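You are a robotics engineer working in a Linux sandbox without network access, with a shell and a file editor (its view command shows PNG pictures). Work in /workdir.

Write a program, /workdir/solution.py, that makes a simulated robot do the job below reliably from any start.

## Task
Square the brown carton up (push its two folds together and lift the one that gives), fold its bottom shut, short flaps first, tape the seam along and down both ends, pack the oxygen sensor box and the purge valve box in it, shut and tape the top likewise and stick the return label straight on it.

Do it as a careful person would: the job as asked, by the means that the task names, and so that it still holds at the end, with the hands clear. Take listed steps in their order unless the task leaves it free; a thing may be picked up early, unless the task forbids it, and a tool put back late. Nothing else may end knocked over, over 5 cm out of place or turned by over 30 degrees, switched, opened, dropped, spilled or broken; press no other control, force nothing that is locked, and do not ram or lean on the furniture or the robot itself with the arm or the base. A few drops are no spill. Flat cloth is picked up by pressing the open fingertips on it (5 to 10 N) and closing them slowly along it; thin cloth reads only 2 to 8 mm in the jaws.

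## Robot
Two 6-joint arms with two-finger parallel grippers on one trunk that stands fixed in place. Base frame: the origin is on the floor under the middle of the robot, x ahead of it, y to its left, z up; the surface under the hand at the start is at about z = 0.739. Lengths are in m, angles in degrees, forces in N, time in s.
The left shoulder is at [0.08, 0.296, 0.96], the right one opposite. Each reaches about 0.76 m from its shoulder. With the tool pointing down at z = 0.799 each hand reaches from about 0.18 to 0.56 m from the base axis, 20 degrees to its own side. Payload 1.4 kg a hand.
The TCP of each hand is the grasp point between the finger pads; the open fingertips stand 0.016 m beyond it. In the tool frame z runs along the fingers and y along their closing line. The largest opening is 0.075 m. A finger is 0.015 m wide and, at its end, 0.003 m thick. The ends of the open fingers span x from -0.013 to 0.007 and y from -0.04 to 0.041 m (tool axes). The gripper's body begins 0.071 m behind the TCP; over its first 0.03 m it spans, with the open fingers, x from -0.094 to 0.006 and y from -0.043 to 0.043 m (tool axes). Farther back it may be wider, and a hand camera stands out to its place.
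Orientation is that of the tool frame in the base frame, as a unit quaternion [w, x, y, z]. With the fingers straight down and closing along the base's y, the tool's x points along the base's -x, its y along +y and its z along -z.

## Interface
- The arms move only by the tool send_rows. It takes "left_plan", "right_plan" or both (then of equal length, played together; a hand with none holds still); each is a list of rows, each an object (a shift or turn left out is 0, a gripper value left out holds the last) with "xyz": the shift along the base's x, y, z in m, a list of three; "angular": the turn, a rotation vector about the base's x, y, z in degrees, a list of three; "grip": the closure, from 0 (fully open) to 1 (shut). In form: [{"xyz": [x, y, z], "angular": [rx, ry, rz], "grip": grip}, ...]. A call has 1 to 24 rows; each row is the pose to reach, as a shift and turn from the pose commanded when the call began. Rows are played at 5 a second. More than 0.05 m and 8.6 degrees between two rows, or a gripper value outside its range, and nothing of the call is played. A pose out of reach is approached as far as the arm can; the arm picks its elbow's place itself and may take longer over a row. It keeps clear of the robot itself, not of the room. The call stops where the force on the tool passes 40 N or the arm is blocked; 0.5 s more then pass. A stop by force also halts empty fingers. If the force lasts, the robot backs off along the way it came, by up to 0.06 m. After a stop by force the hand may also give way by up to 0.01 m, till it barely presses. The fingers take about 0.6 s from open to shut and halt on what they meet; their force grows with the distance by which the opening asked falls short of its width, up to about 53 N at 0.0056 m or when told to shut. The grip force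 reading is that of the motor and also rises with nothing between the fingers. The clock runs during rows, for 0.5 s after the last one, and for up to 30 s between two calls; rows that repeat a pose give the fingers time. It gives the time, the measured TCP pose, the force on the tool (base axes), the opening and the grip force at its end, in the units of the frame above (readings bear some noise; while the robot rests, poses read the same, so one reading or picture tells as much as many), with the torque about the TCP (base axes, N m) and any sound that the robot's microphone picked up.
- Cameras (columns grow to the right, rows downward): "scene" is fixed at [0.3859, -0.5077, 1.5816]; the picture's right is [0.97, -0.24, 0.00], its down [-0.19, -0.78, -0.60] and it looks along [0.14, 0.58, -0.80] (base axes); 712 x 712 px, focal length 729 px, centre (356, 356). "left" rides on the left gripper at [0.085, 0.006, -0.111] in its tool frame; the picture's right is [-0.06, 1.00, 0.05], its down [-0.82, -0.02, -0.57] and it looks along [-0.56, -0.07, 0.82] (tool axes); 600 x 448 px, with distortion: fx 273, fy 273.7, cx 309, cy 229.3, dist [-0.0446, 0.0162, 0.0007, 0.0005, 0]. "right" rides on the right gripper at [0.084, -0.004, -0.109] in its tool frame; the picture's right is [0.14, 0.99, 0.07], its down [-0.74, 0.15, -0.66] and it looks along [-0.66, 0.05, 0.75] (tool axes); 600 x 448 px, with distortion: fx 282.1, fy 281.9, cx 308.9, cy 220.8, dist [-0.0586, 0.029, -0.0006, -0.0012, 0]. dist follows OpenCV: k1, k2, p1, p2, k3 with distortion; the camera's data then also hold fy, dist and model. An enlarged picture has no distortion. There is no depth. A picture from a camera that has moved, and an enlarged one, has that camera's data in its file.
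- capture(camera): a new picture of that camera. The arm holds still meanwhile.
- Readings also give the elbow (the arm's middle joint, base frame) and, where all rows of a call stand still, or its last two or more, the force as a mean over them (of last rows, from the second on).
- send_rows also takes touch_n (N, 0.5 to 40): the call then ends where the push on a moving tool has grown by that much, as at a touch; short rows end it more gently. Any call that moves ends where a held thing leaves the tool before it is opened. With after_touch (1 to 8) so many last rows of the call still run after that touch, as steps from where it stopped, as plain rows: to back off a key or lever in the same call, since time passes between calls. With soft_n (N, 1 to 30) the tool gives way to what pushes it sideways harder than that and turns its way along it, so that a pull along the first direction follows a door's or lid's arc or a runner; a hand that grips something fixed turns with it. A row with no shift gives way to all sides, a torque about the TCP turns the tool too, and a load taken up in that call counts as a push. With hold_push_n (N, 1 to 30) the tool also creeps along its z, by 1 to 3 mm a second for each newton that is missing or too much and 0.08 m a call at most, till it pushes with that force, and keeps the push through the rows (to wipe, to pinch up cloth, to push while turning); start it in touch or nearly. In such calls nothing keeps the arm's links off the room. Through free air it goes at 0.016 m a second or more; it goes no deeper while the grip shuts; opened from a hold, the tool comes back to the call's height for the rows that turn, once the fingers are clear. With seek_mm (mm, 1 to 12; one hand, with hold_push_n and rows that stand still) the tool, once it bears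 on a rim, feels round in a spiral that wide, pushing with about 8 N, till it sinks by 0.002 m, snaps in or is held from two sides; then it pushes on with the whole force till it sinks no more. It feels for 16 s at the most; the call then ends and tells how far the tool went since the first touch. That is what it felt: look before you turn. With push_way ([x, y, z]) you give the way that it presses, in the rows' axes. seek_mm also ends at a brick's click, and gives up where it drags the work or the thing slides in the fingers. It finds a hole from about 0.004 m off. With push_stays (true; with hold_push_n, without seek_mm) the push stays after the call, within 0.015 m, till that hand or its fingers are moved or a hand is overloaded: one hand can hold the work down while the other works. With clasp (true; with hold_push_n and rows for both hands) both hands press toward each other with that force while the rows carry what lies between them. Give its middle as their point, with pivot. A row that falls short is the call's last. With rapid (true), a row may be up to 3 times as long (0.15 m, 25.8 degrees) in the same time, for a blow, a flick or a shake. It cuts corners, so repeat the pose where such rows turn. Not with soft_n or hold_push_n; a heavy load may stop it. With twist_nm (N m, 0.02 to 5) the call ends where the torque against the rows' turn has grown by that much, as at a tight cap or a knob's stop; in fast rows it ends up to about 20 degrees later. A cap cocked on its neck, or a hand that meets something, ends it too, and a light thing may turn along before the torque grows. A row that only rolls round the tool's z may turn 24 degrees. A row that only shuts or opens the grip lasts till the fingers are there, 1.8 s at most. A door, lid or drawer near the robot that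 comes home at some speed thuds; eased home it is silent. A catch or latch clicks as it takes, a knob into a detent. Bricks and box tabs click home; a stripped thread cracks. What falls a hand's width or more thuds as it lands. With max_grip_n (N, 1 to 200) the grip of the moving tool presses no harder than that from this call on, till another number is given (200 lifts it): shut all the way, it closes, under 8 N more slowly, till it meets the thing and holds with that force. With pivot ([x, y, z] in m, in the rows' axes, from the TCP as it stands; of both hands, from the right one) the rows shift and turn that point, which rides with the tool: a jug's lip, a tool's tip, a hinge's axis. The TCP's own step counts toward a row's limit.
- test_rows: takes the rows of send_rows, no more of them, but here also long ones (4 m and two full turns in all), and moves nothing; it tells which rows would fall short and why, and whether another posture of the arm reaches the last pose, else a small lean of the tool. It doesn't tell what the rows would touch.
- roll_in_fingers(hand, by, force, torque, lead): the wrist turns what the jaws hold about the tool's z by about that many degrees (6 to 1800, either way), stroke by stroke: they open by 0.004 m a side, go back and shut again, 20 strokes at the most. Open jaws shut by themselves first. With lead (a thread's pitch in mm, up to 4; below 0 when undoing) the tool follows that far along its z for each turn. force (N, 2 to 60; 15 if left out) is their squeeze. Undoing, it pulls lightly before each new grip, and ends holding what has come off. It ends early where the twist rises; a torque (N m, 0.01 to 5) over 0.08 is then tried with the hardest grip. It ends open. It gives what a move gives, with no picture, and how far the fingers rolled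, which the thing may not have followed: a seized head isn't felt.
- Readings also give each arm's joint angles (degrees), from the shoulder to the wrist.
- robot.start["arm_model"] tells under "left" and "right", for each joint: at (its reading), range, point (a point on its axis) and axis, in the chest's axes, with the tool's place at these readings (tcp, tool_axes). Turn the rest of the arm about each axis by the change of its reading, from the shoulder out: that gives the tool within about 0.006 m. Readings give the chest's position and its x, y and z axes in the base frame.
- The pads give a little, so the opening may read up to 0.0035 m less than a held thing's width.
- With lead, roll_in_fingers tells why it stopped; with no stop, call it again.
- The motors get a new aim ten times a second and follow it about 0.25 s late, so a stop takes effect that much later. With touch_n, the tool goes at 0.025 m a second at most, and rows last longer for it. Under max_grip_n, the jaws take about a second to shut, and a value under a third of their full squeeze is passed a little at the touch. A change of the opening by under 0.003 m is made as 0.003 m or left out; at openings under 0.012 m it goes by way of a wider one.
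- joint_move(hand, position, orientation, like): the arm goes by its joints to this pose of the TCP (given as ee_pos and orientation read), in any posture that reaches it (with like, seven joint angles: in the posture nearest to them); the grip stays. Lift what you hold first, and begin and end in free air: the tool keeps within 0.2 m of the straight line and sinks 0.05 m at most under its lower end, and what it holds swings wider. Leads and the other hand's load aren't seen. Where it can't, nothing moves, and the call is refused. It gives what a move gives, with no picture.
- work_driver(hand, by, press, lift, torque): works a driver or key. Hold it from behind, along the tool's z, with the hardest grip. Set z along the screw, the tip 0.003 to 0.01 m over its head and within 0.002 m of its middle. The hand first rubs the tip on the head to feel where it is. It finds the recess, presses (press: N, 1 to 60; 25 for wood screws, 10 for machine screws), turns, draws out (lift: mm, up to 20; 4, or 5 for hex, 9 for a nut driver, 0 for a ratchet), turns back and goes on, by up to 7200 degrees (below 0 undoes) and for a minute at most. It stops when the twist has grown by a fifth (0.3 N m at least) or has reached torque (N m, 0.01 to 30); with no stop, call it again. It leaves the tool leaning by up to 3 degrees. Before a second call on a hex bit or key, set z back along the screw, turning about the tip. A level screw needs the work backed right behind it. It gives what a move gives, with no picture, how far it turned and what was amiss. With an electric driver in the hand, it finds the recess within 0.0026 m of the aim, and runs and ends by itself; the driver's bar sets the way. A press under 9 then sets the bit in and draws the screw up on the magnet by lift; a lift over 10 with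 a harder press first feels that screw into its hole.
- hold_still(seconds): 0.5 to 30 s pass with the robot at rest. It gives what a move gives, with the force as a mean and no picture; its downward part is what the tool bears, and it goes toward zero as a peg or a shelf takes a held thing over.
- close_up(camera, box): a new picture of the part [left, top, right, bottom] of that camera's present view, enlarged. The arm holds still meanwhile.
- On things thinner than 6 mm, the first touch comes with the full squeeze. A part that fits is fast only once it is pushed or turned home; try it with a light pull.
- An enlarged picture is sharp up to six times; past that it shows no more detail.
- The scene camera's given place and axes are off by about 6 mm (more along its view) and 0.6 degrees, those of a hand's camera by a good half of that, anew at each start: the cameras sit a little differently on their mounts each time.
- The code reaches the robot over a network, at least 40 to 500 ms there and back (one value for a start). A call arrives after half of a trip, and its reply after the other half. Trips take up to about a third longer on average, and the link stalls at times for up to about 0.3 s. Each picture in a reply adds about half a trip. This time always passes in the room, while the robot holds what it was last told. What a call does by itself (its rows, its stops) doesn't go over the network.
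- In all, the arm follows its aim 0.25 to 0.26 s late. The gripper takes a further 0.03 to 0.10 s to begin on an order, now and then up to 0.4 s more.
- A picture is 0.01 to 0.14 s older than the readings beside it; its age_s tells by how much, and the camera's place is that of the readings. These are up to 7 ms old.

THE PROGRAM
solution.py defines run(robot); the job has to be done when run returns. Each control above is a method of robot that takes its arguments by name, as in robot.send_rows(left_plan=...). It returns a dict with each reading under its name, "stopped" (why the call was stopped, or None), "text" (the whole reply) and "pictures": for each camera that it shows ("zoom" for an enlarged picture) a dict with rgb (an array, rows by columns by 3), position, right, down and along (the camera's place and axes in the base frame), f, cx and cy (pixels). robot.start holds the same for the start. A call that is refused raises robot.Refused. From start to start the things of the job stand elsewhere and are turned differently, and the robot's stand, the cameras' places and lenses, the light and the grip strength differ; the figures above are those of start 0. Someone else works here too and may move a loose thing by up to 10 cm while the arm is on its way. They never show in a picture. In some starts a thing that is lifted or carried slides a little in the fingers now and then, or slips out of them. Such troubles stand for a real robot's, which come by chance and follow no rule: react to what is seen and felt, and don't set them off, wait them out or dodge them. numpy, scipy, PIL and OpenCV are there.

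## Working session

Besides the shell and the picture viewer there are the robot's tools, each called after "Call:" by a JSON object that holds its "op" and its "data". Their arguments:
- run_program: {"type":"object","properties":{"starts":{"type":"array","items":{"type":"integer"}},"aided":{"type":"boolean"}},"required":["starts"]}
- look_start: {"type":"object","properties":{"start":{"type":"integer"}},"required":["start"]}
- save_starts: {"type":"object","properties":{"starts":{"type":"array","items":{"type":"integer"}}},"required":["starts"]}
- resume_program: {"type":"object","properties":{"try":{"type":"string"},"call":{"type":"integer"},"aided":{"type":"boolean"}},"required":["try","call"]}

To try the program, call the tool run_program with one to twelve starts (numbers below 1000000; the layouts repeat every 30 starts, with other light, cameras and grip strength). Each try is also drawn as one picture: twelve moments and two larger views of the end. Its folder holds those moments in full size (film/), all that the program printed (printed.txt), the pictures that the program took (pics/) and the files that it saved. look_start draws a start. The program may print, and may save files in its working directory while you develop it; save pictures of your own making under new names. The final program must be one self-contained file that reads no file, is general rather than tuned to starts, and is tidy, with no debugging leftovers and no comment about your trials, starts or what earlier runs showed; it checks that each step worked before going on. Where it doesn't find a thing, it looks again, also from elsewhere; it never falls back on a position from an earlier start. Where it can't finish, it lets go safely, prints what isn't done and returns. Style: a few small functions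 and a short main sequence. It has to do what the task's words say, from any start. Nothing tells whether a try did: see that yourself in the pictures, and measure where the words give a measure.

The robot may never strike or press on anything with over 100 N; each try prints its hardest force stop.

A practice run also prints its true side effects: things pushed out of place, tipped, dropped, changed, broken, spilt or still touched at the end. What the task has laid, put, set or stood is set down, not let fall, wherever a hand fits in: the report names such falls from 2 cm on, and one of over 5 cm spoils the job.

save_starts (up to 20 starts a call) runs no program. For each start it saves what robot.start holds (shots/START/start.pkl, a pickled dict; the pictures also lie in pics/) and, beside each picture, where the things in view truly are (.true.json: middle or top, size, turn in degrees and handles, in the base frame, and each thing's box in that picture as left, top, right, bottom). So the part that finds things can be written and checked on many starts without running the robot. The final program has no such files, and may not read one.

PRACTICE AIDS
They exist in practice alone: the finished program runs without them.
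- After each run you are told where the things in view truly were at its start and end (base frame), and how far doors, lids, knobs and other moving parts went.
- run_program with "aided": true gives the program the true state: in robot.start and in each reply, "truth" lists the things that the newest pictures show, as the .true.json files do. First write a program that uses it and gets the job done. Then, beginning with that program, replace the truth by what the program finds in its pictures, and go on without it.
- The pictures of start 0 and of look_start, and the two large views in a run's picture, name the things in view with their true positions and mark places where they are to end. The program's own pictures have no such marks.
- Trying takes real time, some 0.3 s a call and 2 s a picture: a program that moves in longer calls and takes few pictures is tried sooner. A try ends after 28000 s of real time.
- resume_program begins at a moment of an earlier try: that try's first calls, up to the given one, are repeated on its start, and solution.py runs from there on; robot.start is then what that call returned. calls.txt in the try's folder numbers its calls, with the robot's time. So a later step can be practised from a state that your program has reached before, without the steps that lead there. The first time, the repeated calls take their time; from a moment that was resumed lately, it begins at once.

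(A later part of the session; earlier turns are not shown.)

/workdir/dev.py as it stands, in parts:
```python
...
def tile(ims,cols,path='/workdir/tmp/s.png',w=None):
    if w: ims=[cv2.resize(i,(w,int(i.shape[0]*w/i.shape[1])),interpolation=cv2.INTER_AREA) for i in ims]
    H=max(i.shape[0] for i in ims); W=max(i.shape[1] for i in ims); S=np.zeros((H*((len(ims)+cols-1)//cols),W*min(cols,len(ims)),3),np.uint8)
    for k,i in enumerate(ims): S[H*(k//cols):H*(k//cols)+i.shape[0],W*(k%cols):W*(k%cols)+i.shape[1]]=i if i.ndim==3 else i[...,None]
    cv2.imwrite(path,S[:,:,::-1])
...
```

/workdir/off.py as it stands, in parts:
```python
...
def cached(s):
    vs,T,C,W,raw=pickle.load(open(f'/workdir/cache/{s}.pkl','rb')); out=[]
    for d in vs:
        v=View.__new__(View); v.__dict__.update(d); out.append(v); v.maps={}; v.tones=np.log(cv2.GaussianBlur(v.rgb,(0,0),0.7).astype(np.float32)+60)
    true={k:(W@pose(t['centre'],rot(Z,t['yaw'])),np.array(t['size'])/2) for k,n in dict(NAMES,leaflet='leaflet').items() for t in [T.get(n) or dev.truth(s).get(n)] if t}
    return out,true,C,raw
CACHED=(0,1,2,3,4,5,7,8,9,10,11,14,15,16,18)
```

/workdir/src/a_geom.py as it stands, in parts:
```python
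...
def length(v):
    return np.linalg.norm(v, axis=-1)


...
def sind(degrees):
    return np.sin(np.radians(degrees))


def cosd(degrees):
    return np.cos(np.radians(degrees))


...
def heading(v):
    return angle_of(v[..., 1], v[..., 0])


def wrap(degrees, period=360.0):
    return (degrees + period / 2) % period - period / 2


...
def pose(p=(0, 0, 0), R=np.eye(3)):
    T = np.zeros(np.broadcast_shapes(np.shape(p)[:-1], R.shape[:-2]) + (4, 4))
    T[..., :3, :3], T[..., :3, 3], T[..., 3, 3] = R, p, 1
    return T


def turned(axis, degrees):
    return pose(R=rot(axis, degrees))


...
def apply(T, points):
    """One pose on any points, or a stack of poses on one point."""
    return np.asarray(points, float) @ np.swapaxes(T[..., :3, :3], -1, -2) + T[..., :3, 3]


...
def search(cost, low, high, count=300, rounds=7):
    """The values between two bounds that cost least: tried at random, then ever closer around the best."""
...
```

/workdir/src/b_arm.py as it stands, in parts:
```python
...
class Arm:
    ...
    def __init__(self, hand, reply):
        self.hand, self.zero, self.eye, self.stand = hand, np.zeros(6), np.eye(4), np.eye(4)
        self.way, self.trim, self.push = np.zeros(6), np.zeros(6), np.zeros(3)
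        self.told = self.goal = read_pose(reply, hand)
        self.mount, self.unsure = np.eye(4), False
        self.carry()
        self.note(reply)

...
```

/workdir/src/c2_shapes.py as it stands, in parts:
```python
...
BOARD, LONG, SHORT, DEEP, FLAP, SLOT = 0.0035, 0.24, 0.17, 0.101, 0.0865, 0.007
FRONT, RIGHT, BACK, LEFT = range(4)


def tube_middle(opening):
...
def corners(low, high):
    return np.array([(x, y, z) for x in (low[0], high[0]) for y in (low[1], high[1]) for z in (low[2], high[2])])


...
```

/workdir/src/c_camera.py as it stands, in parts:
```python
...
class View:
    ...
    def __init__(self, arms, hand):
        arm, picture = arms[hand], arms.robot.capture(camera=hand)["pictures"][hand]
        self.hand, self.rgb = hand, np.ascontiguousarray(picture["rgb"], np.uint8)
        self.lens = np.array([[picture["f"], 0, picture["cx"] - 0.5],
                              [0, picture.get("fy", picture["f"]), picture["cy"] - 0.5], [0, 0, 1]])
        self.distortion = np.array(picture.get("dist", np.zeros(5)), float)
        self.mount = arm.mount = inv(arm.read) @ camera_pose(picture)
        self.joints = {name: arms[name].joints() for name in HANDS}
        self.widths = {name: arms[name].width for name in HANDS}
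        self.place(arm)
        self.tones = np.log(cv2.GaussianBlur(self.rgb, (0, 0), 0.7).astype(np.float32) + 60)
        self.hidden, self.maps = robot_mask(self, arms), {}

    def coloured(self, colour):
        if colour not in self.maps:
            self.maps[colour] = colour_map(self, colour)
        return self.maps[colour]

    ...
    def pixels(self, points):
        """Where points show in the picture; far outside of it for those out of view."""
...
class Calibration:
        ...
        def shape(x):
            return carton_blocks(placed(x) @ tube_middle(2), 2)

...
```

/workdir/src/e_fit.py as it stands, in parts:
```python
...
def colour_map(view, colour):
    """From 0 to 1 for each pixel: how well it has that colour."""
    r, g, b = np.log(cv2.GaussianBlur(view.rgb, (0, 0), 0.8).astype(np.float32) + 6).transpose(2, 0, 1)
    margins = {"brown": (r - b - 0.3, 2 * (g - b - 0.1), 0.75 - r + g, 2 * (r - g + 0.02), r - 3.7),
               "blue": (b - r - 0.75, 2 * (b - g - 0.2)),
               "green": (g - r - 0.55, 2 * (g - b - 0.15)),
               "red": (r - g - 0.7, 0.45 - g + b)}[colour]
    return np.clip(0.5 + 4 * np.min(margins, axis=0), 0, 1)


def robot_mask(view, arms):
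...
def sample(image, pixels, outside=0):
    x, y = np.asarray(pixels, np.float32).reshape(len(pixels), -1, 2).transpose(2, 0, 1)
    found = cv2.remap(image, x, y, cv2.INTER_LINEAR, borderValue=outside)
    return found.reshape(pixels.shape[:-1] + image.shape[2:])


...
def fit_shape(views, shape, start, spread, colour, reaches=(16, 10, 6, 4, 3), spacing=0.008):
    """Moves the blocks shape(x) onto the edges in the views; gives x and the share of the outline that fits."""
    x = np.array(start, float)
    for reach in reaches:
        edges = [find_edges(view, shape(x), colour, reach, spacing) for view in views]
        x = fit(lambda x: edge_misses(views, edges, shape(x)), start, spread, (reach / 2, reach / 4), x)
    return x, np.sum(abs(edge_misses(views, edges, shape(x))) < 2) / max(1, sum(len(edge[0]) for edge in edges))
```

View /workdir/tmp/s.png

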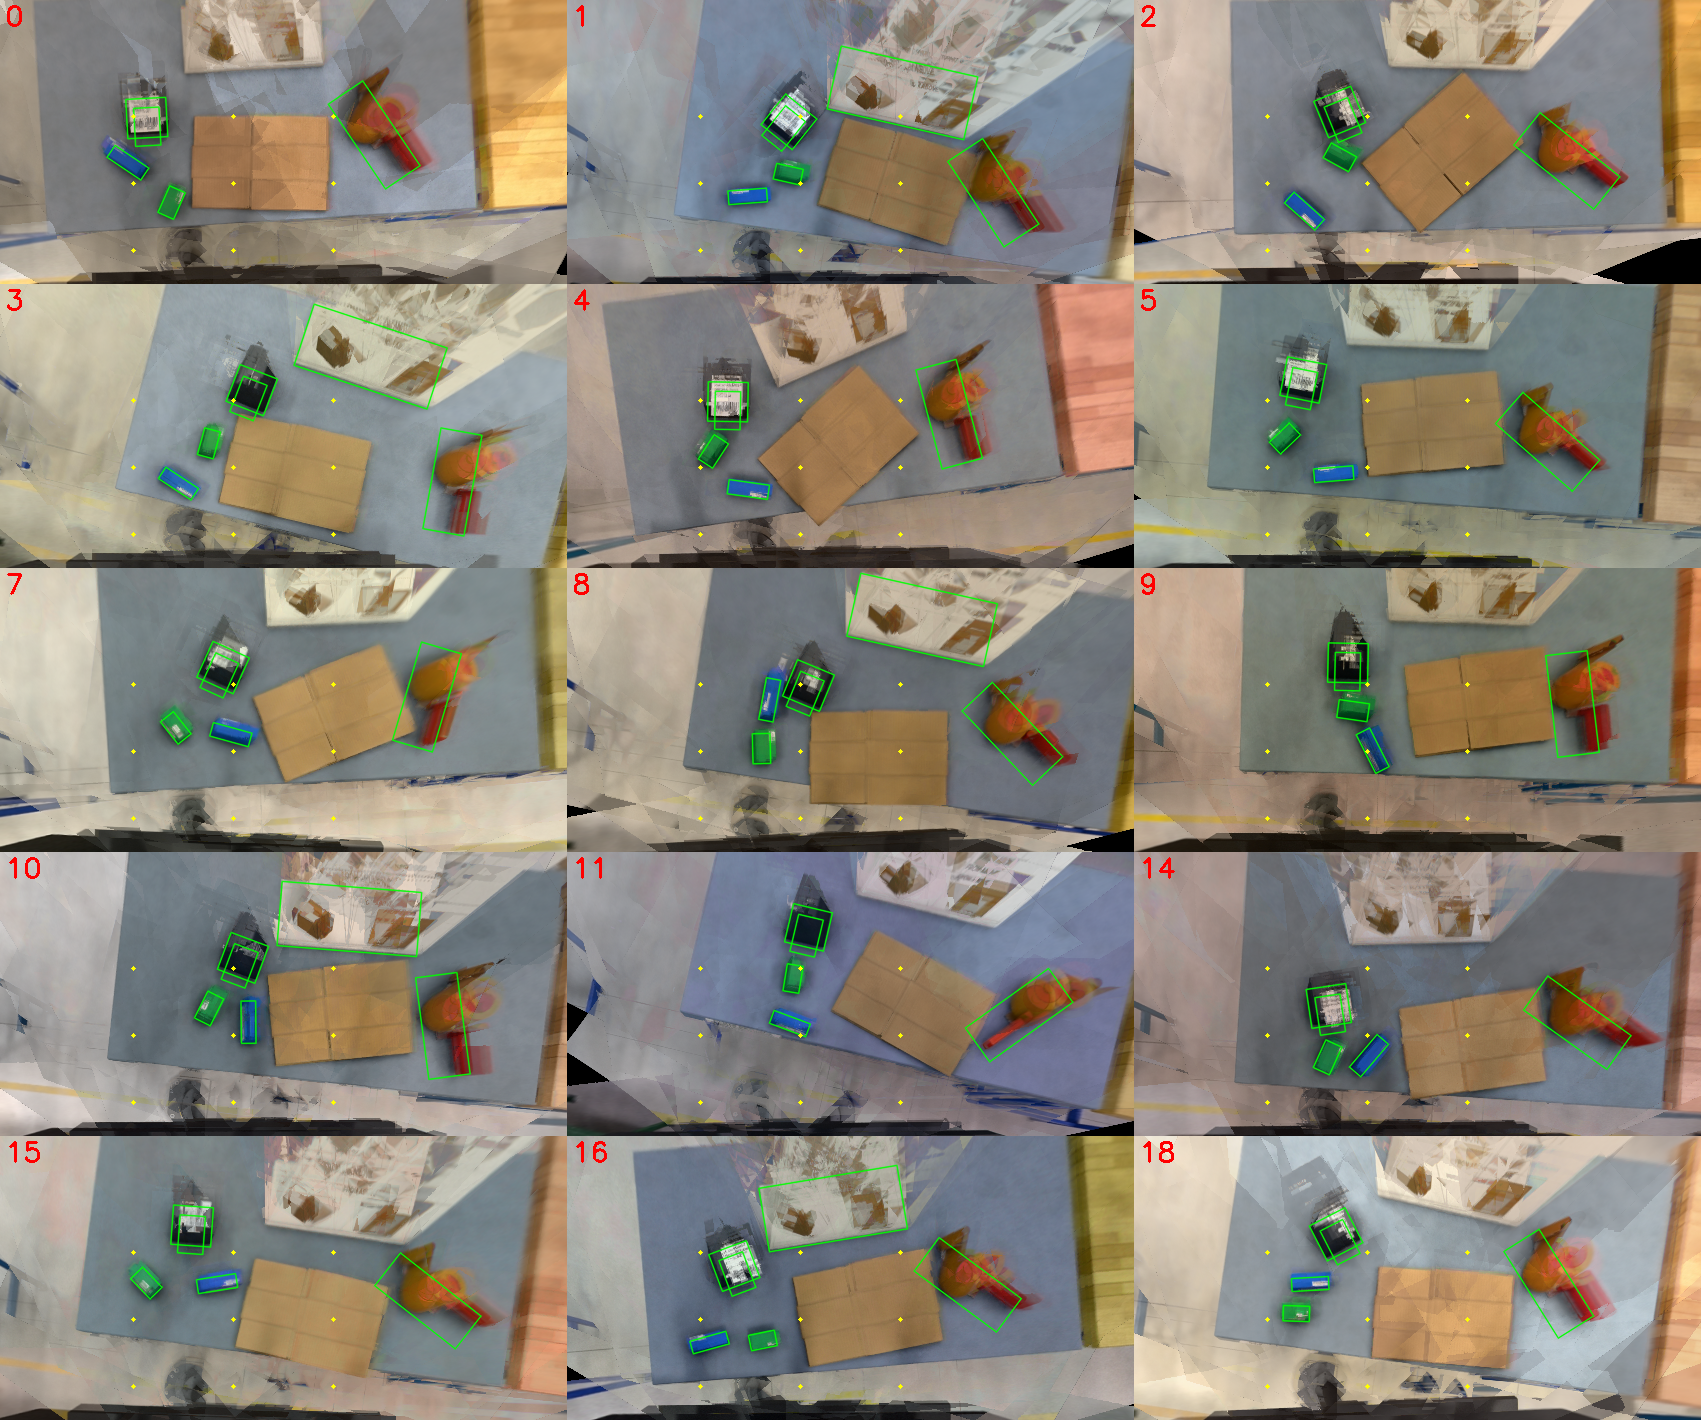

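```bash
cd /workdir && cat > tmp/v.py <<'E'
exec(open('/workdir/off.py').read())
import warnings; warnings.simplefilter('ignore')
def grid(T,hx,hy,z=0): gx,gy=np.meshgrid(np.linspace(-hx,hx,9),np.linspace(-hy,hy,9)); return apply(T,vec(gx,gy,z).reshape(-1,3))
def stat(vs,P,q=50,hid=True):
    o=[]
    for v in vs:
        px=v.pixels(P(v) if callable(P) else P)[None]; c=np.log(sample(v.rgb,px)[0].astype(float)+6); ok=(sample(v.hidden,px,1)[0]==0)|(not hid)
        if ok.sum()>0.5*len(ok):
            c=c[ok]
            if q>50: c=c[c[:,1]>=np.percentile(c[:,1],60)]
            o.append([np.median(c[:,1]),np.median(c[:,0]-c[:,1]),np.median(c[:,1]-c[:,2])])
    if not o: return ' '*20
    o=np.array(o); return '%3.0f %3.0f %3.0f ~%2.0f %2.0f'%(np.exp(np.median(o[:,0])),*(100*np.median(o[:,1:],0)),100*np.median(abs(o[:,0]-np.median(o[:,0]))),100*np.median(abs(o[:,1]+o[:,2]-np.median(o[:,1]+o[:,2]))))
print('g r-g g-b: carton | table | finger | label | roll top | floor')
for s in CACHED:
    vs,true,C,raw=cached(s); z=C[2,3]
    for h in HANDS:
        V=[v for v in vs if v.hand==h]; a=np.arange(0,360,10)
        print('%2d'%s,h[0],*[x+' |' for x in (stat(V,grid(C@pose(0.085*X),0.17,0.11)),stat(V,grid(pose((0.5,0.33 if h=='left' else -0.68,z)),0.12,0.02)),stat(V,lambda v:apply(v.tool,vec(0.006,np.linspace(-0.015,0.015,30),-0.045)),hid=False),stat(V,grid(true['label'][0],0.03,0.04),80),stat(V,apply(true['gun'][0],vec(0.04+0.046*cosd(a),0.009+0.046*sind(a),0.024))),stat(V,grid(pose((0.15,-0.2,z)),0.03,0.15)))])
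E
python3 tmp/v.py
```

```text
g r-g g-b: carton | table | finger | label | roll top | floor
 0 l 117  31  37 ~ 2  0 |  96  -1  -2 ~ 3  1 |  36  18  26 ~18 11 | 197   8   7 ~ 2  0 | 108  46  64 ~ 4  5 |  90  10  16 ~43  0 |
 0 r 159  29  38 ~ 7  1 | 187  -5  -8 ~ 6  0 |  61  12  20 ~23 12 | 261   0   1 ~ 0  0 | 153  37  41 ~ 7  3 |  56  12  13 ~ 0  0 |
 1 l 129  12  35 ~ 6  1 | 146 -14 -14 ~ 3  0 |  39  -3 -10 ~26  2 | 255  -6  -2 ~ 2  1 | 123  28  76 ~ 6 13 | 134  -3  -1 ~17  5 |
 1 r 108  27  39 ~ 3  0 | 125  -1 -11 ~ 9  0 |  40   9  -5 ~17  1 | 237   7   1 ~ 1  0 | 100  47 128 ~ 3  2 |  71  11  -7 ~ 0  0 |
 2 l 134  32  43 ~ 4  1 | 138  -2  -5 ~ 1  0 |  39  23  23 ~17 13 | 249   5   8 ~ 2  2 | 139  47  56 ~ 8  5 | 190  12  11 ~ 7  0 |
 2 r 121  28  46 ~ 3  1 | 125  -5  -5 ~ 2  0 |  39  18  23 ~27 13 | 218   4   9 ~ 1  0 | 123  49 106 ~ 2 21 |  17  36  24 ~ 0  0 |
 3 l 149  21  41 ~ 4  0 | 192   3  12 ~ 2  1 |  57   8  14 ~38  7 | 247   1   7 ~ 4  0 | 152  39  56 ~ 2  1 | 103   5  13 ~49  6 |
 3 r 147  17  45 ~ 1  1 | 140  -4  -1 ~ 5  3 |  67   3  13 ~16  3 | 232  -0   8 ~ 1  0 | 143  34  74 ~ 3  7 |  47   4  17 ~21 11 |
 4 l 122  28  39 ~ 6  0 | 117  -2  -4 ~ 3  0 |  41  18  16 ~22  9 | 211   6   3 ~ 5  1 | 128  45  86 ~ 1  7 |  75  14  10 ~40  1 |
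 4 r 133  28  44 ~ 3  1 | 140   0   1 ~ 3  0 |  46  20  24 ~28 13 | 232   7   8 ~ 0  0 | 125  43  92 ~ 7 31 |  55  19  17 ~ 3  0 |
 5 l 128  20  46 ~ 5  0 | 126 -13   1 ~ 3  0 |  42   5  17 ~24  6 | 242  -2   9 ~ 1  0 | 127  34  78 ~ 9 26 | 148   2  21 ~ 1  0 |
 5 r 124  18  35 ~ 2  0 | 128 -15  -5 ~ 2  1 |  48  -1   7 ~18  5 | 236  -5   3 ~ 0  0 | 118  38 106 ~ 6 23 |  32   3  11 ~26  1 |
 7 l 152  20  39 ~ 1  0 | 132  -9  -2 ~ 3  0 |  50   1  19 ~17  6 | 253  -2   8 ~ 2  0 | 148  31  64 ~ 4  6 | 209   6  11 ~ 2  1 |
 7 r 140  23  50 ~ 2  1 | 143  -5  -2 ~ 0  0 |  56   4  20 ~24  6 | 240   1  10 ~ 2  0 | 149  37 137 ~ 0  0 |  38   9  20 ~70  7 |
 8 l 119  23  44 ~10  0 | 123  -5  -1 ~ 7  1 |  43  10  21 ~23 11 | 241   2   8 ~ 1  0 | 104  47  70 ~ 0  0 | 107   8  15 ~56  1 |
 8 r 118  25  52 ~ 3  0 |  90  36  17 ~ 5 35 |  46  12  20 ~19  9 | 244   5   7 ~ 3  0 | 115  48 111 ~ 2 13 |  45  10  14 ~ 6  2 |
 9 l 113  32  58 ~ 4  0 | 124  -5  10 ~ 3  0 |  32  17  42 ~28 14 | 215   7  17 ~ 1  0 | 113  54  85 ~ 3  1 |  41  17  21 ~21  2 |
 9 r 123  27  61 ~ 2  1 |  85  81  27 ~29 112 |  42  11  33 ~21 10 | 232   4  14 ~ 1  0 | 110  49 141 ~ 0  0 |  35  14  30 ~ 0  0 |
10 l 119  19  38 ~ 2  0 | 118 -10  -6 ~ 2  0 |  36   5   2 ~29  4 | 233  -0   1 ~ 3  0 | 118  37  46 ~ 5  7 | 185   4   2 ~ 1  1 |
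10 r 144  25  50 ~ 4  1 |  80  51  18 ~ 3 19 |  52  10   6 ~17  4 | 261   0   2 ~ 0  1 | 130  45  81 ~ 1 12 |  36  10  -1 ~27  2 |
11 l 137  14  27 ~ 3  0 | 139 -10 -17 ~ 6  0 |  46  -3  -5 ~36  3 | 249  -1  -3 ~ 2  0 | 138  31  56 ~ 0  0 | 156   1   0 ~ 1  0 |
11 r 113  23  31 ~ 3  0 | 101  18  -1 ~10  3 |  49   4  -9 ~26  2 | 216   5  -3 ~ 1  0 | 115  41  81 ~ 4 43 |  48   7 -11 ~ 0  0 |
14 l 110  30  44 ~ 1  0 | 108  -2  -3 ~ 1  0 |  31  18  11 ~23  8 | 195   9   4 ~ 2  0 |  98  53  91 ~11 16 | 122  15   7 ~13  0 |
14 r 135  21  32 ~ 3  0 | 109  20  -1 ~16 26 |  46   7  -1 ~22  5 | 232   1  -4 ~ 0  0 | 119  44  94 ~ 0 11 |  22  13   0 ~26  4 |
15 l 151  13  37 ~ 2  0 | 132 -14  -5 ~ 3  0 |  51  -0   9 ~27  4 | 236  -3   2 ~ 2  0 | 135  30  89 ~ 4  1 | 167   3   8 ~ 7  1 |
15 r 141  27  40 ~ 4  0 |  88   1   0 ~19  6 |  60  12   9 ~12  2 | 228   8   5 ~ 0  0 | 129  47  96 ~ 2  8 |  83  16  12 ~15  0 |
16 l 126  21  44 ~ 3  0 | 114 -12 -15 ~ 1  0 |  36   0   4 ~14  6 | 242  -4   3 ~ 0  0 | 123  39  85 ~ 2  0 | 165   2   7 ~ 9  1 |
16 r 125  24  35 ~ 3  1 | 125  -7 -15 ~ 2  0 |  33   6   4 ~35 10 | 248   0   1 ~ 0  0 | 120  41  76 ~ 3 19 |  17   8   0 ~30  0 |
18 l 134  27  34 ~ 1  0 | 159  -5  -4 ~ 3  0 |  54  13   8 ~30  6 | 238   1   4 ~ 2  0 | 131  46  47 ~ 2 11 |  62   9   9 ~ 7  7 |
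18 r 176  25  40 ~ 3  0 | 202  -6  -3 ~ 3  1 |  75   9  10 ~29  4 | 261   0   0 ~ 0  0 | 168  44  58 ~ 1  4 |  30  24  17 ~ 0  0 |
```

```bash
cd /workdir && cat > tmp/v.py <<'E'
exec(open('/workdir/off.py').read())
ims=[]
for s in (1,5,14):
    vs,true,C,raw=cached(s)
    for k,z,hx,hy in (('label',0,0.1,0.1),('gun',0.027,0.17,0.1),('gun',0.011,0.17,0.1)):
        T,h=true[k]; res=0.0005
        gy,gx=np.meshgrid(np.arange(hy,-hy,-res),np.arange(-hx,hx,res),indexing='ij'); P=apply(T,vec(gx,gy,z))
        v=min(vs,key=lambda v:length(v.origin-T[:3,3])+length((v.origin-T[:3,3])[:2])+2*sample(v.hidden,v.pixels(P[::20,::20]),1).mean())
        im=sample(v.rgb,v.pixels(P)).copy()
        for x in np.arange(-0.15,0.16,0.05):
            for y in (-0.05,0,0.05): cv2.drawMarker(im,(int((x+hx)/res),int((hy-y)/res)),(0,255,0),0,8)
        ims.append(im)
dev.tile([np.hstack(ims[i:i+3]) if len({a.shape[0] for a in ims[i:i+3]})==1 else 0 for i in (0,3,6)],1)
E
python3 tmp/v.py
```

```text
(no output)
```

View /workdir/tmp/s.png

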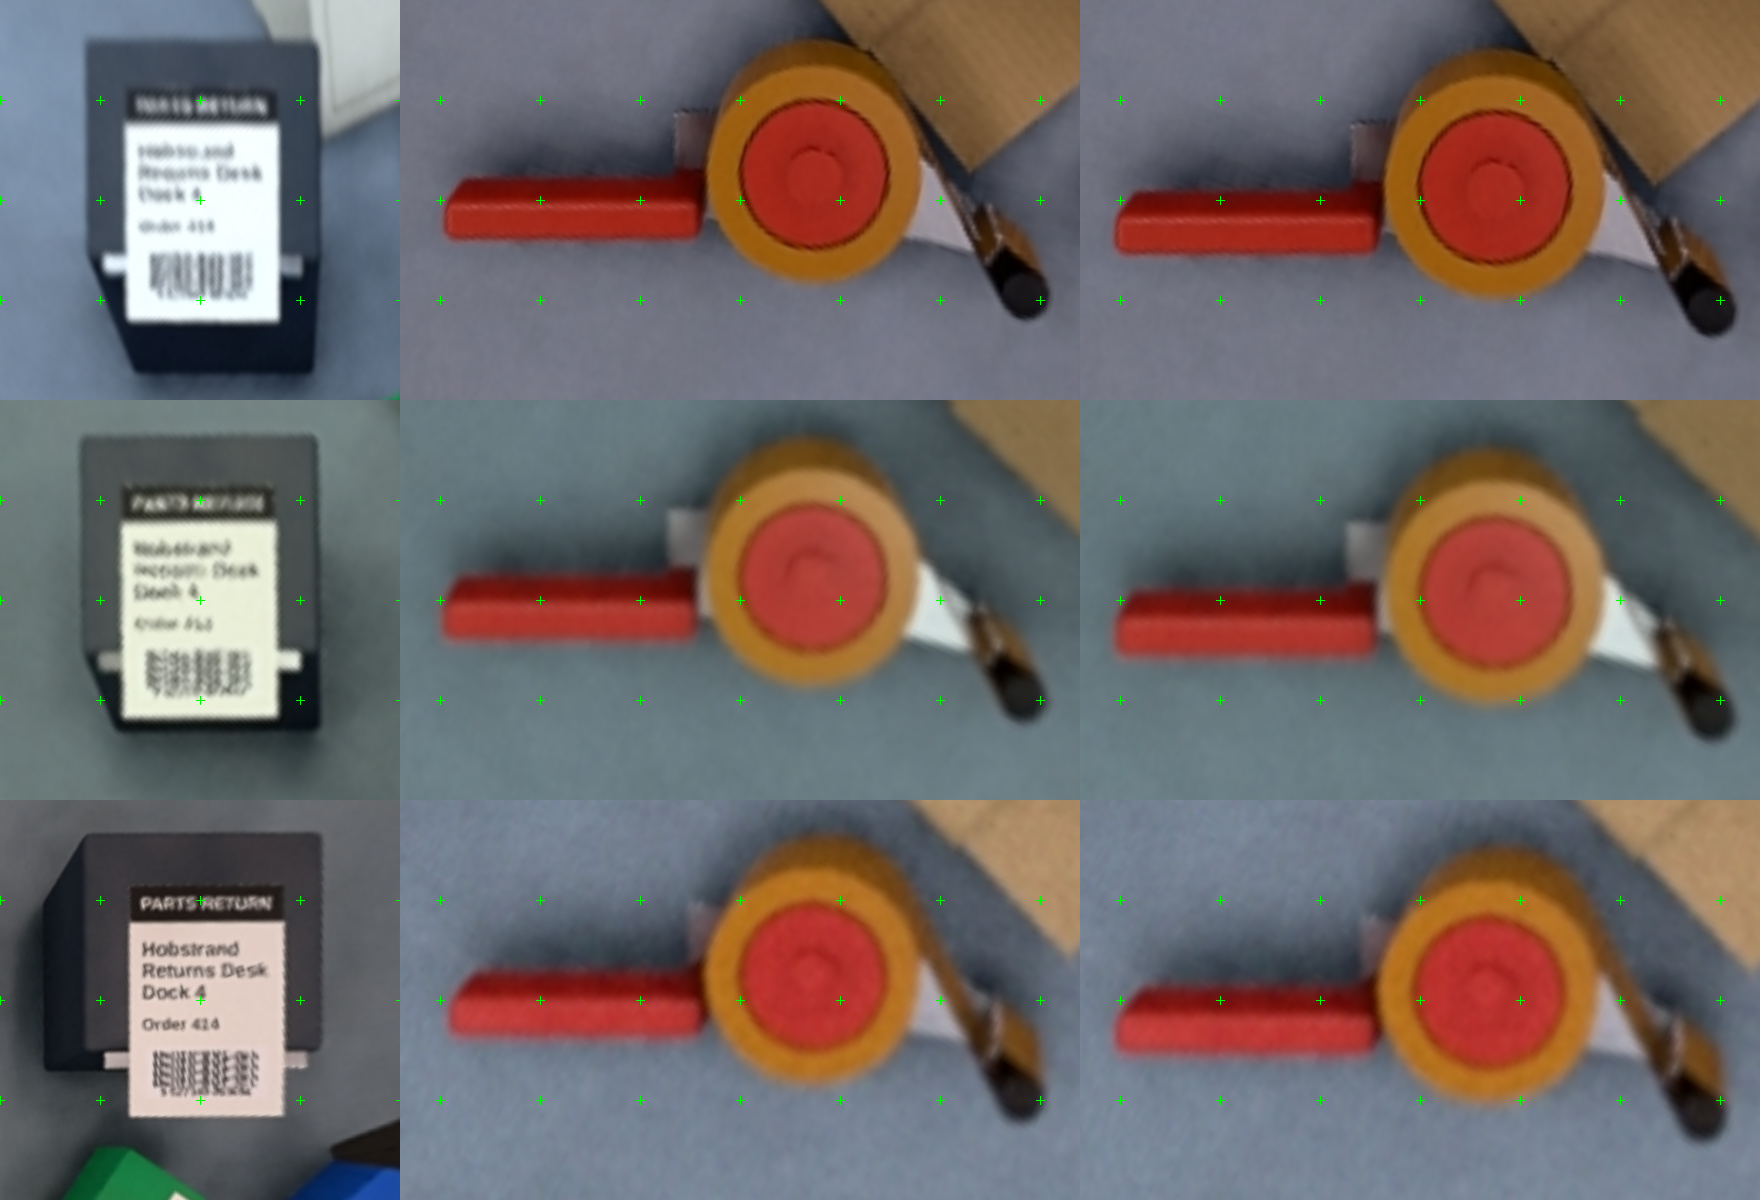

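```bash
cd /workdir && python3 - <<'E'
import re
p='src/e_fit.py'; s=open(p).read()
a=s.index('    r, g, b = np.log(cv2'); b=s.index('    return np.clip(0.5 + 4')
s=s[:a]+'''    r, g, b = (np.log(cv2.GaussianBlur(view.rgb, (0, 0), 0.8).astype(np.float32) + 6) - view.cast).transpose(2, 0, 1)
    margins = {"brown": (r - b - 0.3, 2 * (g - b - 0.1), 0.75 - r + g, 2 * (r - g + 0.02), r - 3.7),
               "blue": (b - r - 0.75, 2 * (b - g - 0.2)),
               "green": (g - r - 0.55, 2 * (g - b - 0.15)),
               "red": (r - g - 0.7, 0.45 - g + b),
               "white": (g - 5.15, 2 * (0.2 - r + b), 2 * (0.13 + r - b)),
               "pale": (g - 4.6, 3 * (0.12 - r + g), 3 * (r - b + 0.05)),
               "grey": (g - 3.9, 3 * (b - r - 0.05), 0.6 - b + r)}[colour]
'''+s[b:]
open(p,'w').write(s)
p='src/c_camera.py'; s=open(p).read()
s=s.replace("        self.hidden, self.maps = robot_mask(self, arms), {}","        self.hidden, self.maps, self.cast = robot_mask(self, arms), {}, arm.cast")
open(p,'w').write(s)
p='src/b_arm.py'; s=open(p).read()
s=s.replace("self.mount, self.unsure = np.eye(4), False","self.mount, self.cast, self.unsure = np.eye(4), np.zeros(3, np.float32), False")
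open(p,'w').write(s)
E
cat > src/e2_find.py <<'E'


# ------------------------------------------------------------ finding things

CELL = 0.005
GROUND = vec(*np.mgrid[0.1:1.0:CELL, -1.0:0.7:CELL], 0)


def top_view(views, colour, points):
    """From -1 to 1 for each point of a grid: how surely the views show that colour there."""
    total, count = 0, 0.2
    for view in views:
        pixels = view.pixels(points)
        seen = sample(view.hidden, pixels, 1) == 0
        total, count = total + seen * (2 * sample(view.coloured(colour), pixels) - 1), count + seen
    return cv2.GaussianBlur(total / count, (0, 0), 0.8)


def locate(views, colour, blocks, near, radius, headings):
    """The level frame around `near` in which the blocks' plan shows best, and how well, from 0 to 1."""
    points = GROUND + near[2] * Z
    layer, scores = top_view(views, colour, points), []
    reach = int(max(length(T[:2, 3]) + length(half) for T, half in blocks) / CELL) + 5
    for angle in headings:
        inside = np.zeros((2 * reach + 1,) * 2, np.uint8)
        for T, half in blocks:
            cells = apply(turned(Z, angle) @ T, corners(CELL / 2 - half, half - CELL / 2))[:, 1::-1] / CELL + reach
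            cv2.fillConvexPoly(inside, cv2.convexHull(np.round(cells).astype(np.int32)), 1)
        ring = cv2.dilate(inside, cv2.getStructuringElement(cv2.MORPH_ELLIPSE, (9, 9))) - inside
        scores.append(cv2.filter2D(layer, -1, (inside / inside.sum() - ring / ring.sum()) / 2) - (length(points - near) > radius))
    k, row, column = np.unravel_index(np.argmax(scores), np.shape(scores))
    return pose(points[row, column], rot(Z, headings[k])), np.max(scores)


def nudged(frame, x):
    return pose(frame[:3, 3] + x[:3], rot(Z, x[3]) @ frame[:3, :3])


def balance_colours(arms, views, front):
    """Sets each camera's colour cast so that the flat carton shows in the same brown in both."""
    points = apply(front, vec(*np.mgrid[-0.08:0.26:0.04, -0.11:0.12:0.03], 0))
    for hand, arm in arms.items():
        pixels = [(view, view.pixels(points)) for view in views if view.hand == hand]
        colours = np.concatenate([sample(view.rgb, at)[sample(view.hidden, at, 1) == 0] for view, at in pixels])
        arm.cast = np.log((np.median(colours, 0) + 6) / (168, 136, 95)).astype(np.float32)
    for view in views:
        view.cast, view.maps = arms[view.hand].cast, {}


def table_edge(views, level):
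    """A frame on the table's near edge, with x onto the table."""
    def edge(x):
        return pose(vec(x[..., 0], 0, level), rot(Z, x[..., 1]))

    def cost(x):
        return sum(-side * sample(layer, (np.swapaxes([apply(edge(x), (0.008 * side, y, 0)) for y in along], 0, 1)
                                          - GROUND[0, 0])[..., 1::-1] / CELL).mean(1) for side in (-2, -1, 1, 2))

    layer, along = top_view(views, "grey", GROUND + level * Z), np.linspace(-0.6, 0.4, 50)
    return edge(search(cost, (0.16, -25), (0.42, 25))[0])
E
cat >> off.py <<'E'
_cached=cached
def cached(s,balance=True):
    vs,true,C,raw=_cached(s)
    for v in vs: v.cast=np.zeros(3,np.float32)
    if balance: balance_colours({h:types.SimpleNamespace() for h in HANDS},vs,C)
    return vs,true,C,raw
E
cat > tmp/v.py <<'E'
exec(open('/workdir/off.py').read())
import time
def err(T,t,period=360): d=inv(t)@T; return '%3.0f %3.0f %3.0f'%(*(1000*d[:2,3]),wrap(heading(d[:3,0]),period))
hub=[(pose((0.037,0.011,0.026),rot(Z,a)),vec(0.0355,0.0095,0.0005)) for a in range(0,180,30)]
GUN=[(pose((-0.0865,-0.0175,0)),vec(0.0655,0.012,0.014))]+hub
for s in CACHED:
    vs,true,C,raw=cached(s,False); z=C[2,3]; o=[]; t0=time.time()
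    T,q=locate(vs,'brown',[(pose(0.085*X),vec(0.205,0.137,0))],vec(0.45,-0.15,0.74),0.35,range(-150,-20,4)); o.append('C %s %.2f'%(err(T,C),q))
    balance_colours({h:types.SimpleNamespace() for h in HANDS},vs,C)
    for k,h in (('blue',vec(0.061,0.0215,0.0185)),('green',vec(0.0435,0.0255,0.0215))):
        T,q=locate(vs,k,[(pose(),h)],vec(0.45,0.15,z+1.5*h[2]),0.4,range(0,180,6)); o.append('%s %s %.2f'%(k[0],err(T,true[k][0],180),q))
    T,q=locate(vs,'red',GUN,vec(0.48,-0.55,z+0.045),0.35,range(-180,180,5)); o.append('G %s %.2f'%(err(T,true['gun'][0]),q))
    T,q=locate(vs,'white',[(pose(-0.009*Y),vec(0.038,0.049,0))],vec(0.6,0.1,z+0.075),0.3,range(-150,-30,5)); o.append('L %s %.2f'%(err(T,true['label'][0]),q))
    T,q=locate(vs,'pale',[(pose(),vec(0.21,0.095,0))],vec(0.85,-0.15,z),0.32,range(-130,-50,4)); o.append('F %s %.2f'%(err(T,true['leaflet'][0]) if 'leaflet' in true else '%.2f %.2f %.0f'%(*T[:2,3],heading(T[:3,0])),q))
    E=table_edge(vs,z); o.append('E %.3f %.0f'%(E[0,3],heading(E[:3,0])))
    print('%2d'%s,' | '.join(o),'%.1fs'%(time.time()-t0))
E
python3 tmp/v.py
```

```text
 0 C   1  -1   1 0.81 | b  -7   5   4 0.64 | g  -0   4  12 0.63 | G  -4  -2  -9 0.57 | L  -0  -1   2 0.71 | F 0.83 -0.05 -86 0.32 | E 0.280 3 2.3s
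 1 C  -6  -3   1 0.79 | b  -4   8   8 0.66 | g   0   9   7 0.66 | G  -2  -7  -8 0.56 | L   2   0  -1 0.76 | F -41  -2   1 0.25 | E 0.250 -8 2.1s
 2 C  -5   1  -1 0.84 | b  -5   5   6 0.63 | g  -1   4  17 0.63 | G  -1  -3  -6 0.58 | L   5   2   3 0.71 | F 0.84 -0.20 -94 0.31 | E 0.255 1 2.1s
 3 C   2  -1   1 0.81 | b  -0   3   3 0.64 | g  -5   4  21 0.65 | G   4  -9 -10 0.54 | L   0   2   1 0.72 | F -42  -2  -2 0.25 | E 0.249 -14 2.2s
 4 C  -5  -2   2 0.79 | b  -3   5   8 0.66 | g  -0   8   9 0.60 | G  -1   0  -5 0.54 | L  -1   3   1 0.73 | F 0.78 -0.03 -66 0.31 | E 0.266 8 2.3s
 5 C   4   1  -1 0.80 | b  -2   6   7 0.67 | g   3   8  10 0.66 | G  -6  -2  -4 0.60 | L  -2   2   1 0.73 | F 0.85 -0.16 -94 0.28 | E 0.306 -4 2.3s
 7 C   4   6  -2 0.58 | b  -1   7   9 0.66 | g  -0   5   9 0.59 | G   7  -4  -9 0.34 | L  -2   0  -1 0.73 | F 0.87 -0.24 -90 0.32 | E 0.296 3 2.2s
 8 C  -1   0   1 0.68 | b  -6   7  11 0.51 | g   1   7   5 0.64 | G  -3  -5  -8 0.59 | L  -3  -1  -2 0.71 | F -39  -4   1 0.29 | E 0.300 -9 2.3s
 9 C  -0   7   1 0.61 | b -15   8  21 0.51 | g -25   5  80 0.55 | G   1  -6 -12 0.52 | L   1   4   1 0.56 | F 0.88 -0.28 -94 0.21 | E 0.329 -2 2.3s
10 C   5   4   2 0.63 | b  -9  11  12 0.51 | g  -7   7  21 0.56 | G   0  -3 -12 0.53 | L  -3  -1   1 0.59 | F -77   4  -3 0.23 | E 0.288 -6 2.1s
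11 C   2  -4   1 0.84 | b  -1  -2   2 0.58 | g  -9  10  15 0.65 | G  13   1  -1 0.43 | L  -2  -1  -2 0.78 | F 0.88 -0.31 -102 0.30 | E 0.382 -14 2.3s
14 C   4  -1  -0 0.80 | b  -6   6   4 0.56 | g  -2   4  18 0.60 | G  -5  -4 -10 0.51 | L   3   1  -4 0.69 | F 0.77 -0.07 -90 0.28 | E 0.233 -4 2.0s
15 C  -1  -4   1 0.80 | b  -4   2   9 0.57 | g   2   2   4 0.57 | G  -4  -7  -7 0.47 | L  -3  -1   4 0.69 | F 0.75 -0.23 -102 0.29 | E 0.307 -8 2.1s
16 C   0   0   1 0.72 | b   3   6   9 0.68 | g  -1   2   1 0.64 | G  -3  -2  -8 0.58 | L   1   2  -5 0.66 | F   3   1  -1 0.28 | E 0.239 5 2.1s
18 C   3   2   1 0.78 | b  -2  -2   3 0.61 | g  -1   1   2 0.63 | G  -2  -7 -12 0.54 | L   2  -4  -2 0.73 | F 0.82 -0.20 -102 0.28 | E 0.283 -9 2.2s
```

```bash
cd /workdir && python3 - <<'E'
p='src/e_fit.py'; s=open(p).read()
s=s.replace('''    return np.clip(0.5 + 4 * np.min(margins, axis=0), 0, 1)
''','''    likeness = np.clip(0.5 + 4 * np.min(margins, axis=0), 0, 1)
    if colour in BOXES:
        for blob in cv2.findContours((likeness > 0.8).astype(np.uint8), cv2.RETR_EXTERNAL, cv2.CHAIN_APPROX_SIMPLE)[0]:
            cv2.fillConvexPoly(likeness, cv2.convexHull(blob), 1)
    return likeness
''')
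open(p,'w').write(s)
p='src/c2_shapes.py'; s=open(p).read()
s=s.replace('''FRONT, RIGHT, BACK, LEFT = range(4)
''','''FRONT, RIGHT, BACK, LEFT = range(4)
BOXES = {"green": vec(0.0435, 0.0255, 0.0215), "blue": vec(0.061, 0.0215, 0.0185)}
''')
open(p,'w').write(s)
E
cat > tmp/v.py <<'E'
exec(open('/workdir/off.py').read())
import time
def err(T,t,period=360): d=inv(t)@T; return '%4.1f %4.1f %4.1f %4.1f'%(*(1000*d[:3,3]),wrap(heading(d[:3,0]),period))
def gun(p):
    return [(pose((-0.0865,-0.0175,p[0])),vec(0.0655,0.012,0.014)+p[1:4])]+[(pose(vec(0.037,0.011,0.026)+p[4:7],rot(Z,a)),vec(0.0355+p[7],0.0095,0.0005)) for a in range(0,180,30)]
PP=[]
for s in CACHED:
    vs,true,C,raw=cached(s); z=C[2,3]; o=[]; t0=time.time()
    for k,h in BOXES.items():
        T,q=locate(vs,k,[(pose(),h)],vec(0.45,0.15,z+h[2]),0.4,range(0,180,6))
        x,sh=fit_shape(vs,lambda x:[(nudged(T,x),h*(1+x[4]))],np.zeros(5),(0.01,0.01,0.004,10,0.06),k,(10,6,4,3))
        o.append('%s %s s%4.1f %.2f %.2f'%(k[0],err(nudged(T,x),true[k][0],180),2000*(h[0]*(1+x[4])-true[k][1][0]),q,sh))
    T=true['gun'][0]
    x,sh=fit_shape(vs,lambda x:[(nudged(T,x)@U,h) for U,h in gun(x[4:])],np.zeros(12),(0.01,0.01,0.004,0.3,1e-5)+(0.004,)*7,'red',(10,6,4,3)); PP.append(x[4:])
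    o.append('G %s %.2f'%(err(nudged(T,x),T),sh))
    T,q=locate(vs,'white',[(pose(-0.009*Y),vec(0.038,0.049,0))],vec(0.6,0.1,z+0.075),0.3,range(-150,-30,5))
    x,sh=fit_shape(vs,lambda x:[(nudged(T,x)@pose(-0.0085*Y),vec(0.038,0.0485,0.0002))],np.zeros(4),(0.01,0.01,0.004,5),'white',(6,4,3))
    o.append('L %s %.2f'%(err(nudged(T,x),true['label'][0]),sh))
    print('%2d'%s,' | '.join(o),'%.1fs'%(time.time()-t0))
print(1000*np.median(PP,0),1000*np.std(PP,0))
E
python3 tmp/v.py
```

```text
 0 g  0.1  0.5 -1.5 -0.3 s 0.0 0.68 0.89 | b  0.6  0.1  1.5 -0.3 s 0.0 0.65 0.92 | G  0.3 -0.9 -3.6  0.2 0.73 | L  0.7 -3.1  3.6  0.0 0.96 1.7s
 1 g -5.3 -2.0 -6.3  2.6 s 5.0 0.69 0.59 | b -4.3 -0.3 -12.0 -0.6 s 6.0 0.76 0.60 | G  0.1  4.8  4.3 -0.0 0.53 | L  1.4 -3.3  0.9  0.4 0.98 1.6s
 2 g -0.0 -1.5  1.8 -0.7 s 0.0 0.60 0.82 | b -0.5  1.4  1.6 -0.3 s 0.0 0.67 0.89 | G -1.4 -4.3 -5.7  0.2 0.74 | L  1.4 -0.3  1.7 -0.5 0.90 1.6s
 3 g  1.8 -0.8  1.3 -2.9 s 4.0 0.65 0.65 | b -0.3  1.4 -9.4  0.8 s 5.0 0.73 0.68 | G -2.1  3.1  2.0  0.1 0.72 | L  0.2 -0.9  0.9 -0.1 0.96 1.6s
 4 g  0.4 -1.0  0.3  1.3 s 0.0 0.59 0.96 | b -1.0  0.4 -0.5  0.7 s 0.0 0.74 0.94 | G  0.2  3.2 -2.1 -0.1 0.57 | L -1.0 -2.1  3.0 -0.6 0.95 1.6s
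 5 g -1.6 -1.8 -8.5  0.8 s 4.0 0.66 0.72 | b -1.7  0.0 -8.7  0.7 s 4.0 0.76 0.72 | G  0.3  0.6 -1.1  0.1 0.65 | L -0.2 -3.4  3.2  0.3 0.96 1.6s
 7 g -0.7  1.3 -6.2  0.6 s 2.0 0.64 0.80 | b  0.7 -1.5 -3.3 -0.1 s 2.0 0.60 0.88 | G  1.3  0.6 -5.0 -0.0 0.37 | L  0.1 -1.5  0.2 -0.0 0.99 1.6s
 8 g -1.7  1.5  3.6  0.6 s-3.0 0.60 0.91 | b  1.3 -0.4  2.4  0.2 s-5.0 0.57 0.88 | G  0.7 -1.7 -3.1  0.2 0.68 | L -0.4 -2.5  1.6 -0.2 0.96 1.6s
 9 g 17.2 -16.4  1.2 85.4 s-5.0 0.53 0.31 | b  4.0  1.3  1.6 -0.2 s-8.0 0.46 0.78 | G -1.4  5.2  0.0  0.0 0.70 | L  1.4 -2.9  2.8 -0.8 0.79 1.6s
10 g  1.0 -0.6 -2.0 -0.0 s-3.0 0.61 0.92 | b  1.4 -0.2 -2.7 -0.3 s-5.0 0.49 0.91 | G -2.6  2.5  0.0  0.0 0.77 | L -0.6 -1.0 -0.8 -0.3 0.75 1.5s
11 g  1.7  1.4 -1.2 -4.5 s 5.0 0.65 0.56 | b  3.6  1.1 -3.2  0.3 s 6.0 0.68 0.44 | G  0.5  0.9 -1.2 -0.2 0.62 | L -0.7 -3.1  0.2 -0.1 0.94 1.5s
14 g  0.6 -1.0  1.4 -0.2 s-4.0 0.59 0.88 | b -0.0 -0.8  2.2  0.4 s-6.0 0.54 0.78 | G  2.7  1.7 -0.5  0.2 0.62 | L  1.4 -1.2  2.3  0.1 0.97 1.6s
15 g -2.0  0.1 -11.2  0.2 s 3.0 0.68 0.80 | b -0.4 -1.7 -1.2  1.4 s 3.0 0.65 0.70 | G  2.7  5.6  3.5  0.1 0.40 | L -0.6 -4.6  0.4  0.3 0.94 1.6s
16 g  4.1  1.2 -10.5  0.5 s 8.0 0.75 0.48 | b  6.5  0.5 -3.8  2.9 s10.0 0.72 0.56 | G -0.0 -0.1 -1.3  0.3 0.71 | L -1.1 -1.4  0.9 -0.4 0.99 1.6s
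18 g  0.3  6.1 -12.1 -4.7 s 8.0 0.75 0.40 | b  6.0  7.1 -7.5  4.4 s11.0 0.75 0.44 | G -0.8 -2.2 -1.5  0.3 0.69 | L  0.1 -0.9 -0.5  0.1 0.96 1.6s
[-0.     0.     0.     0.    -0.435 -0.414  0.957  0.   ] [0.    0.    0.    0.    1.536 1.987 1.706 0.   ]
```

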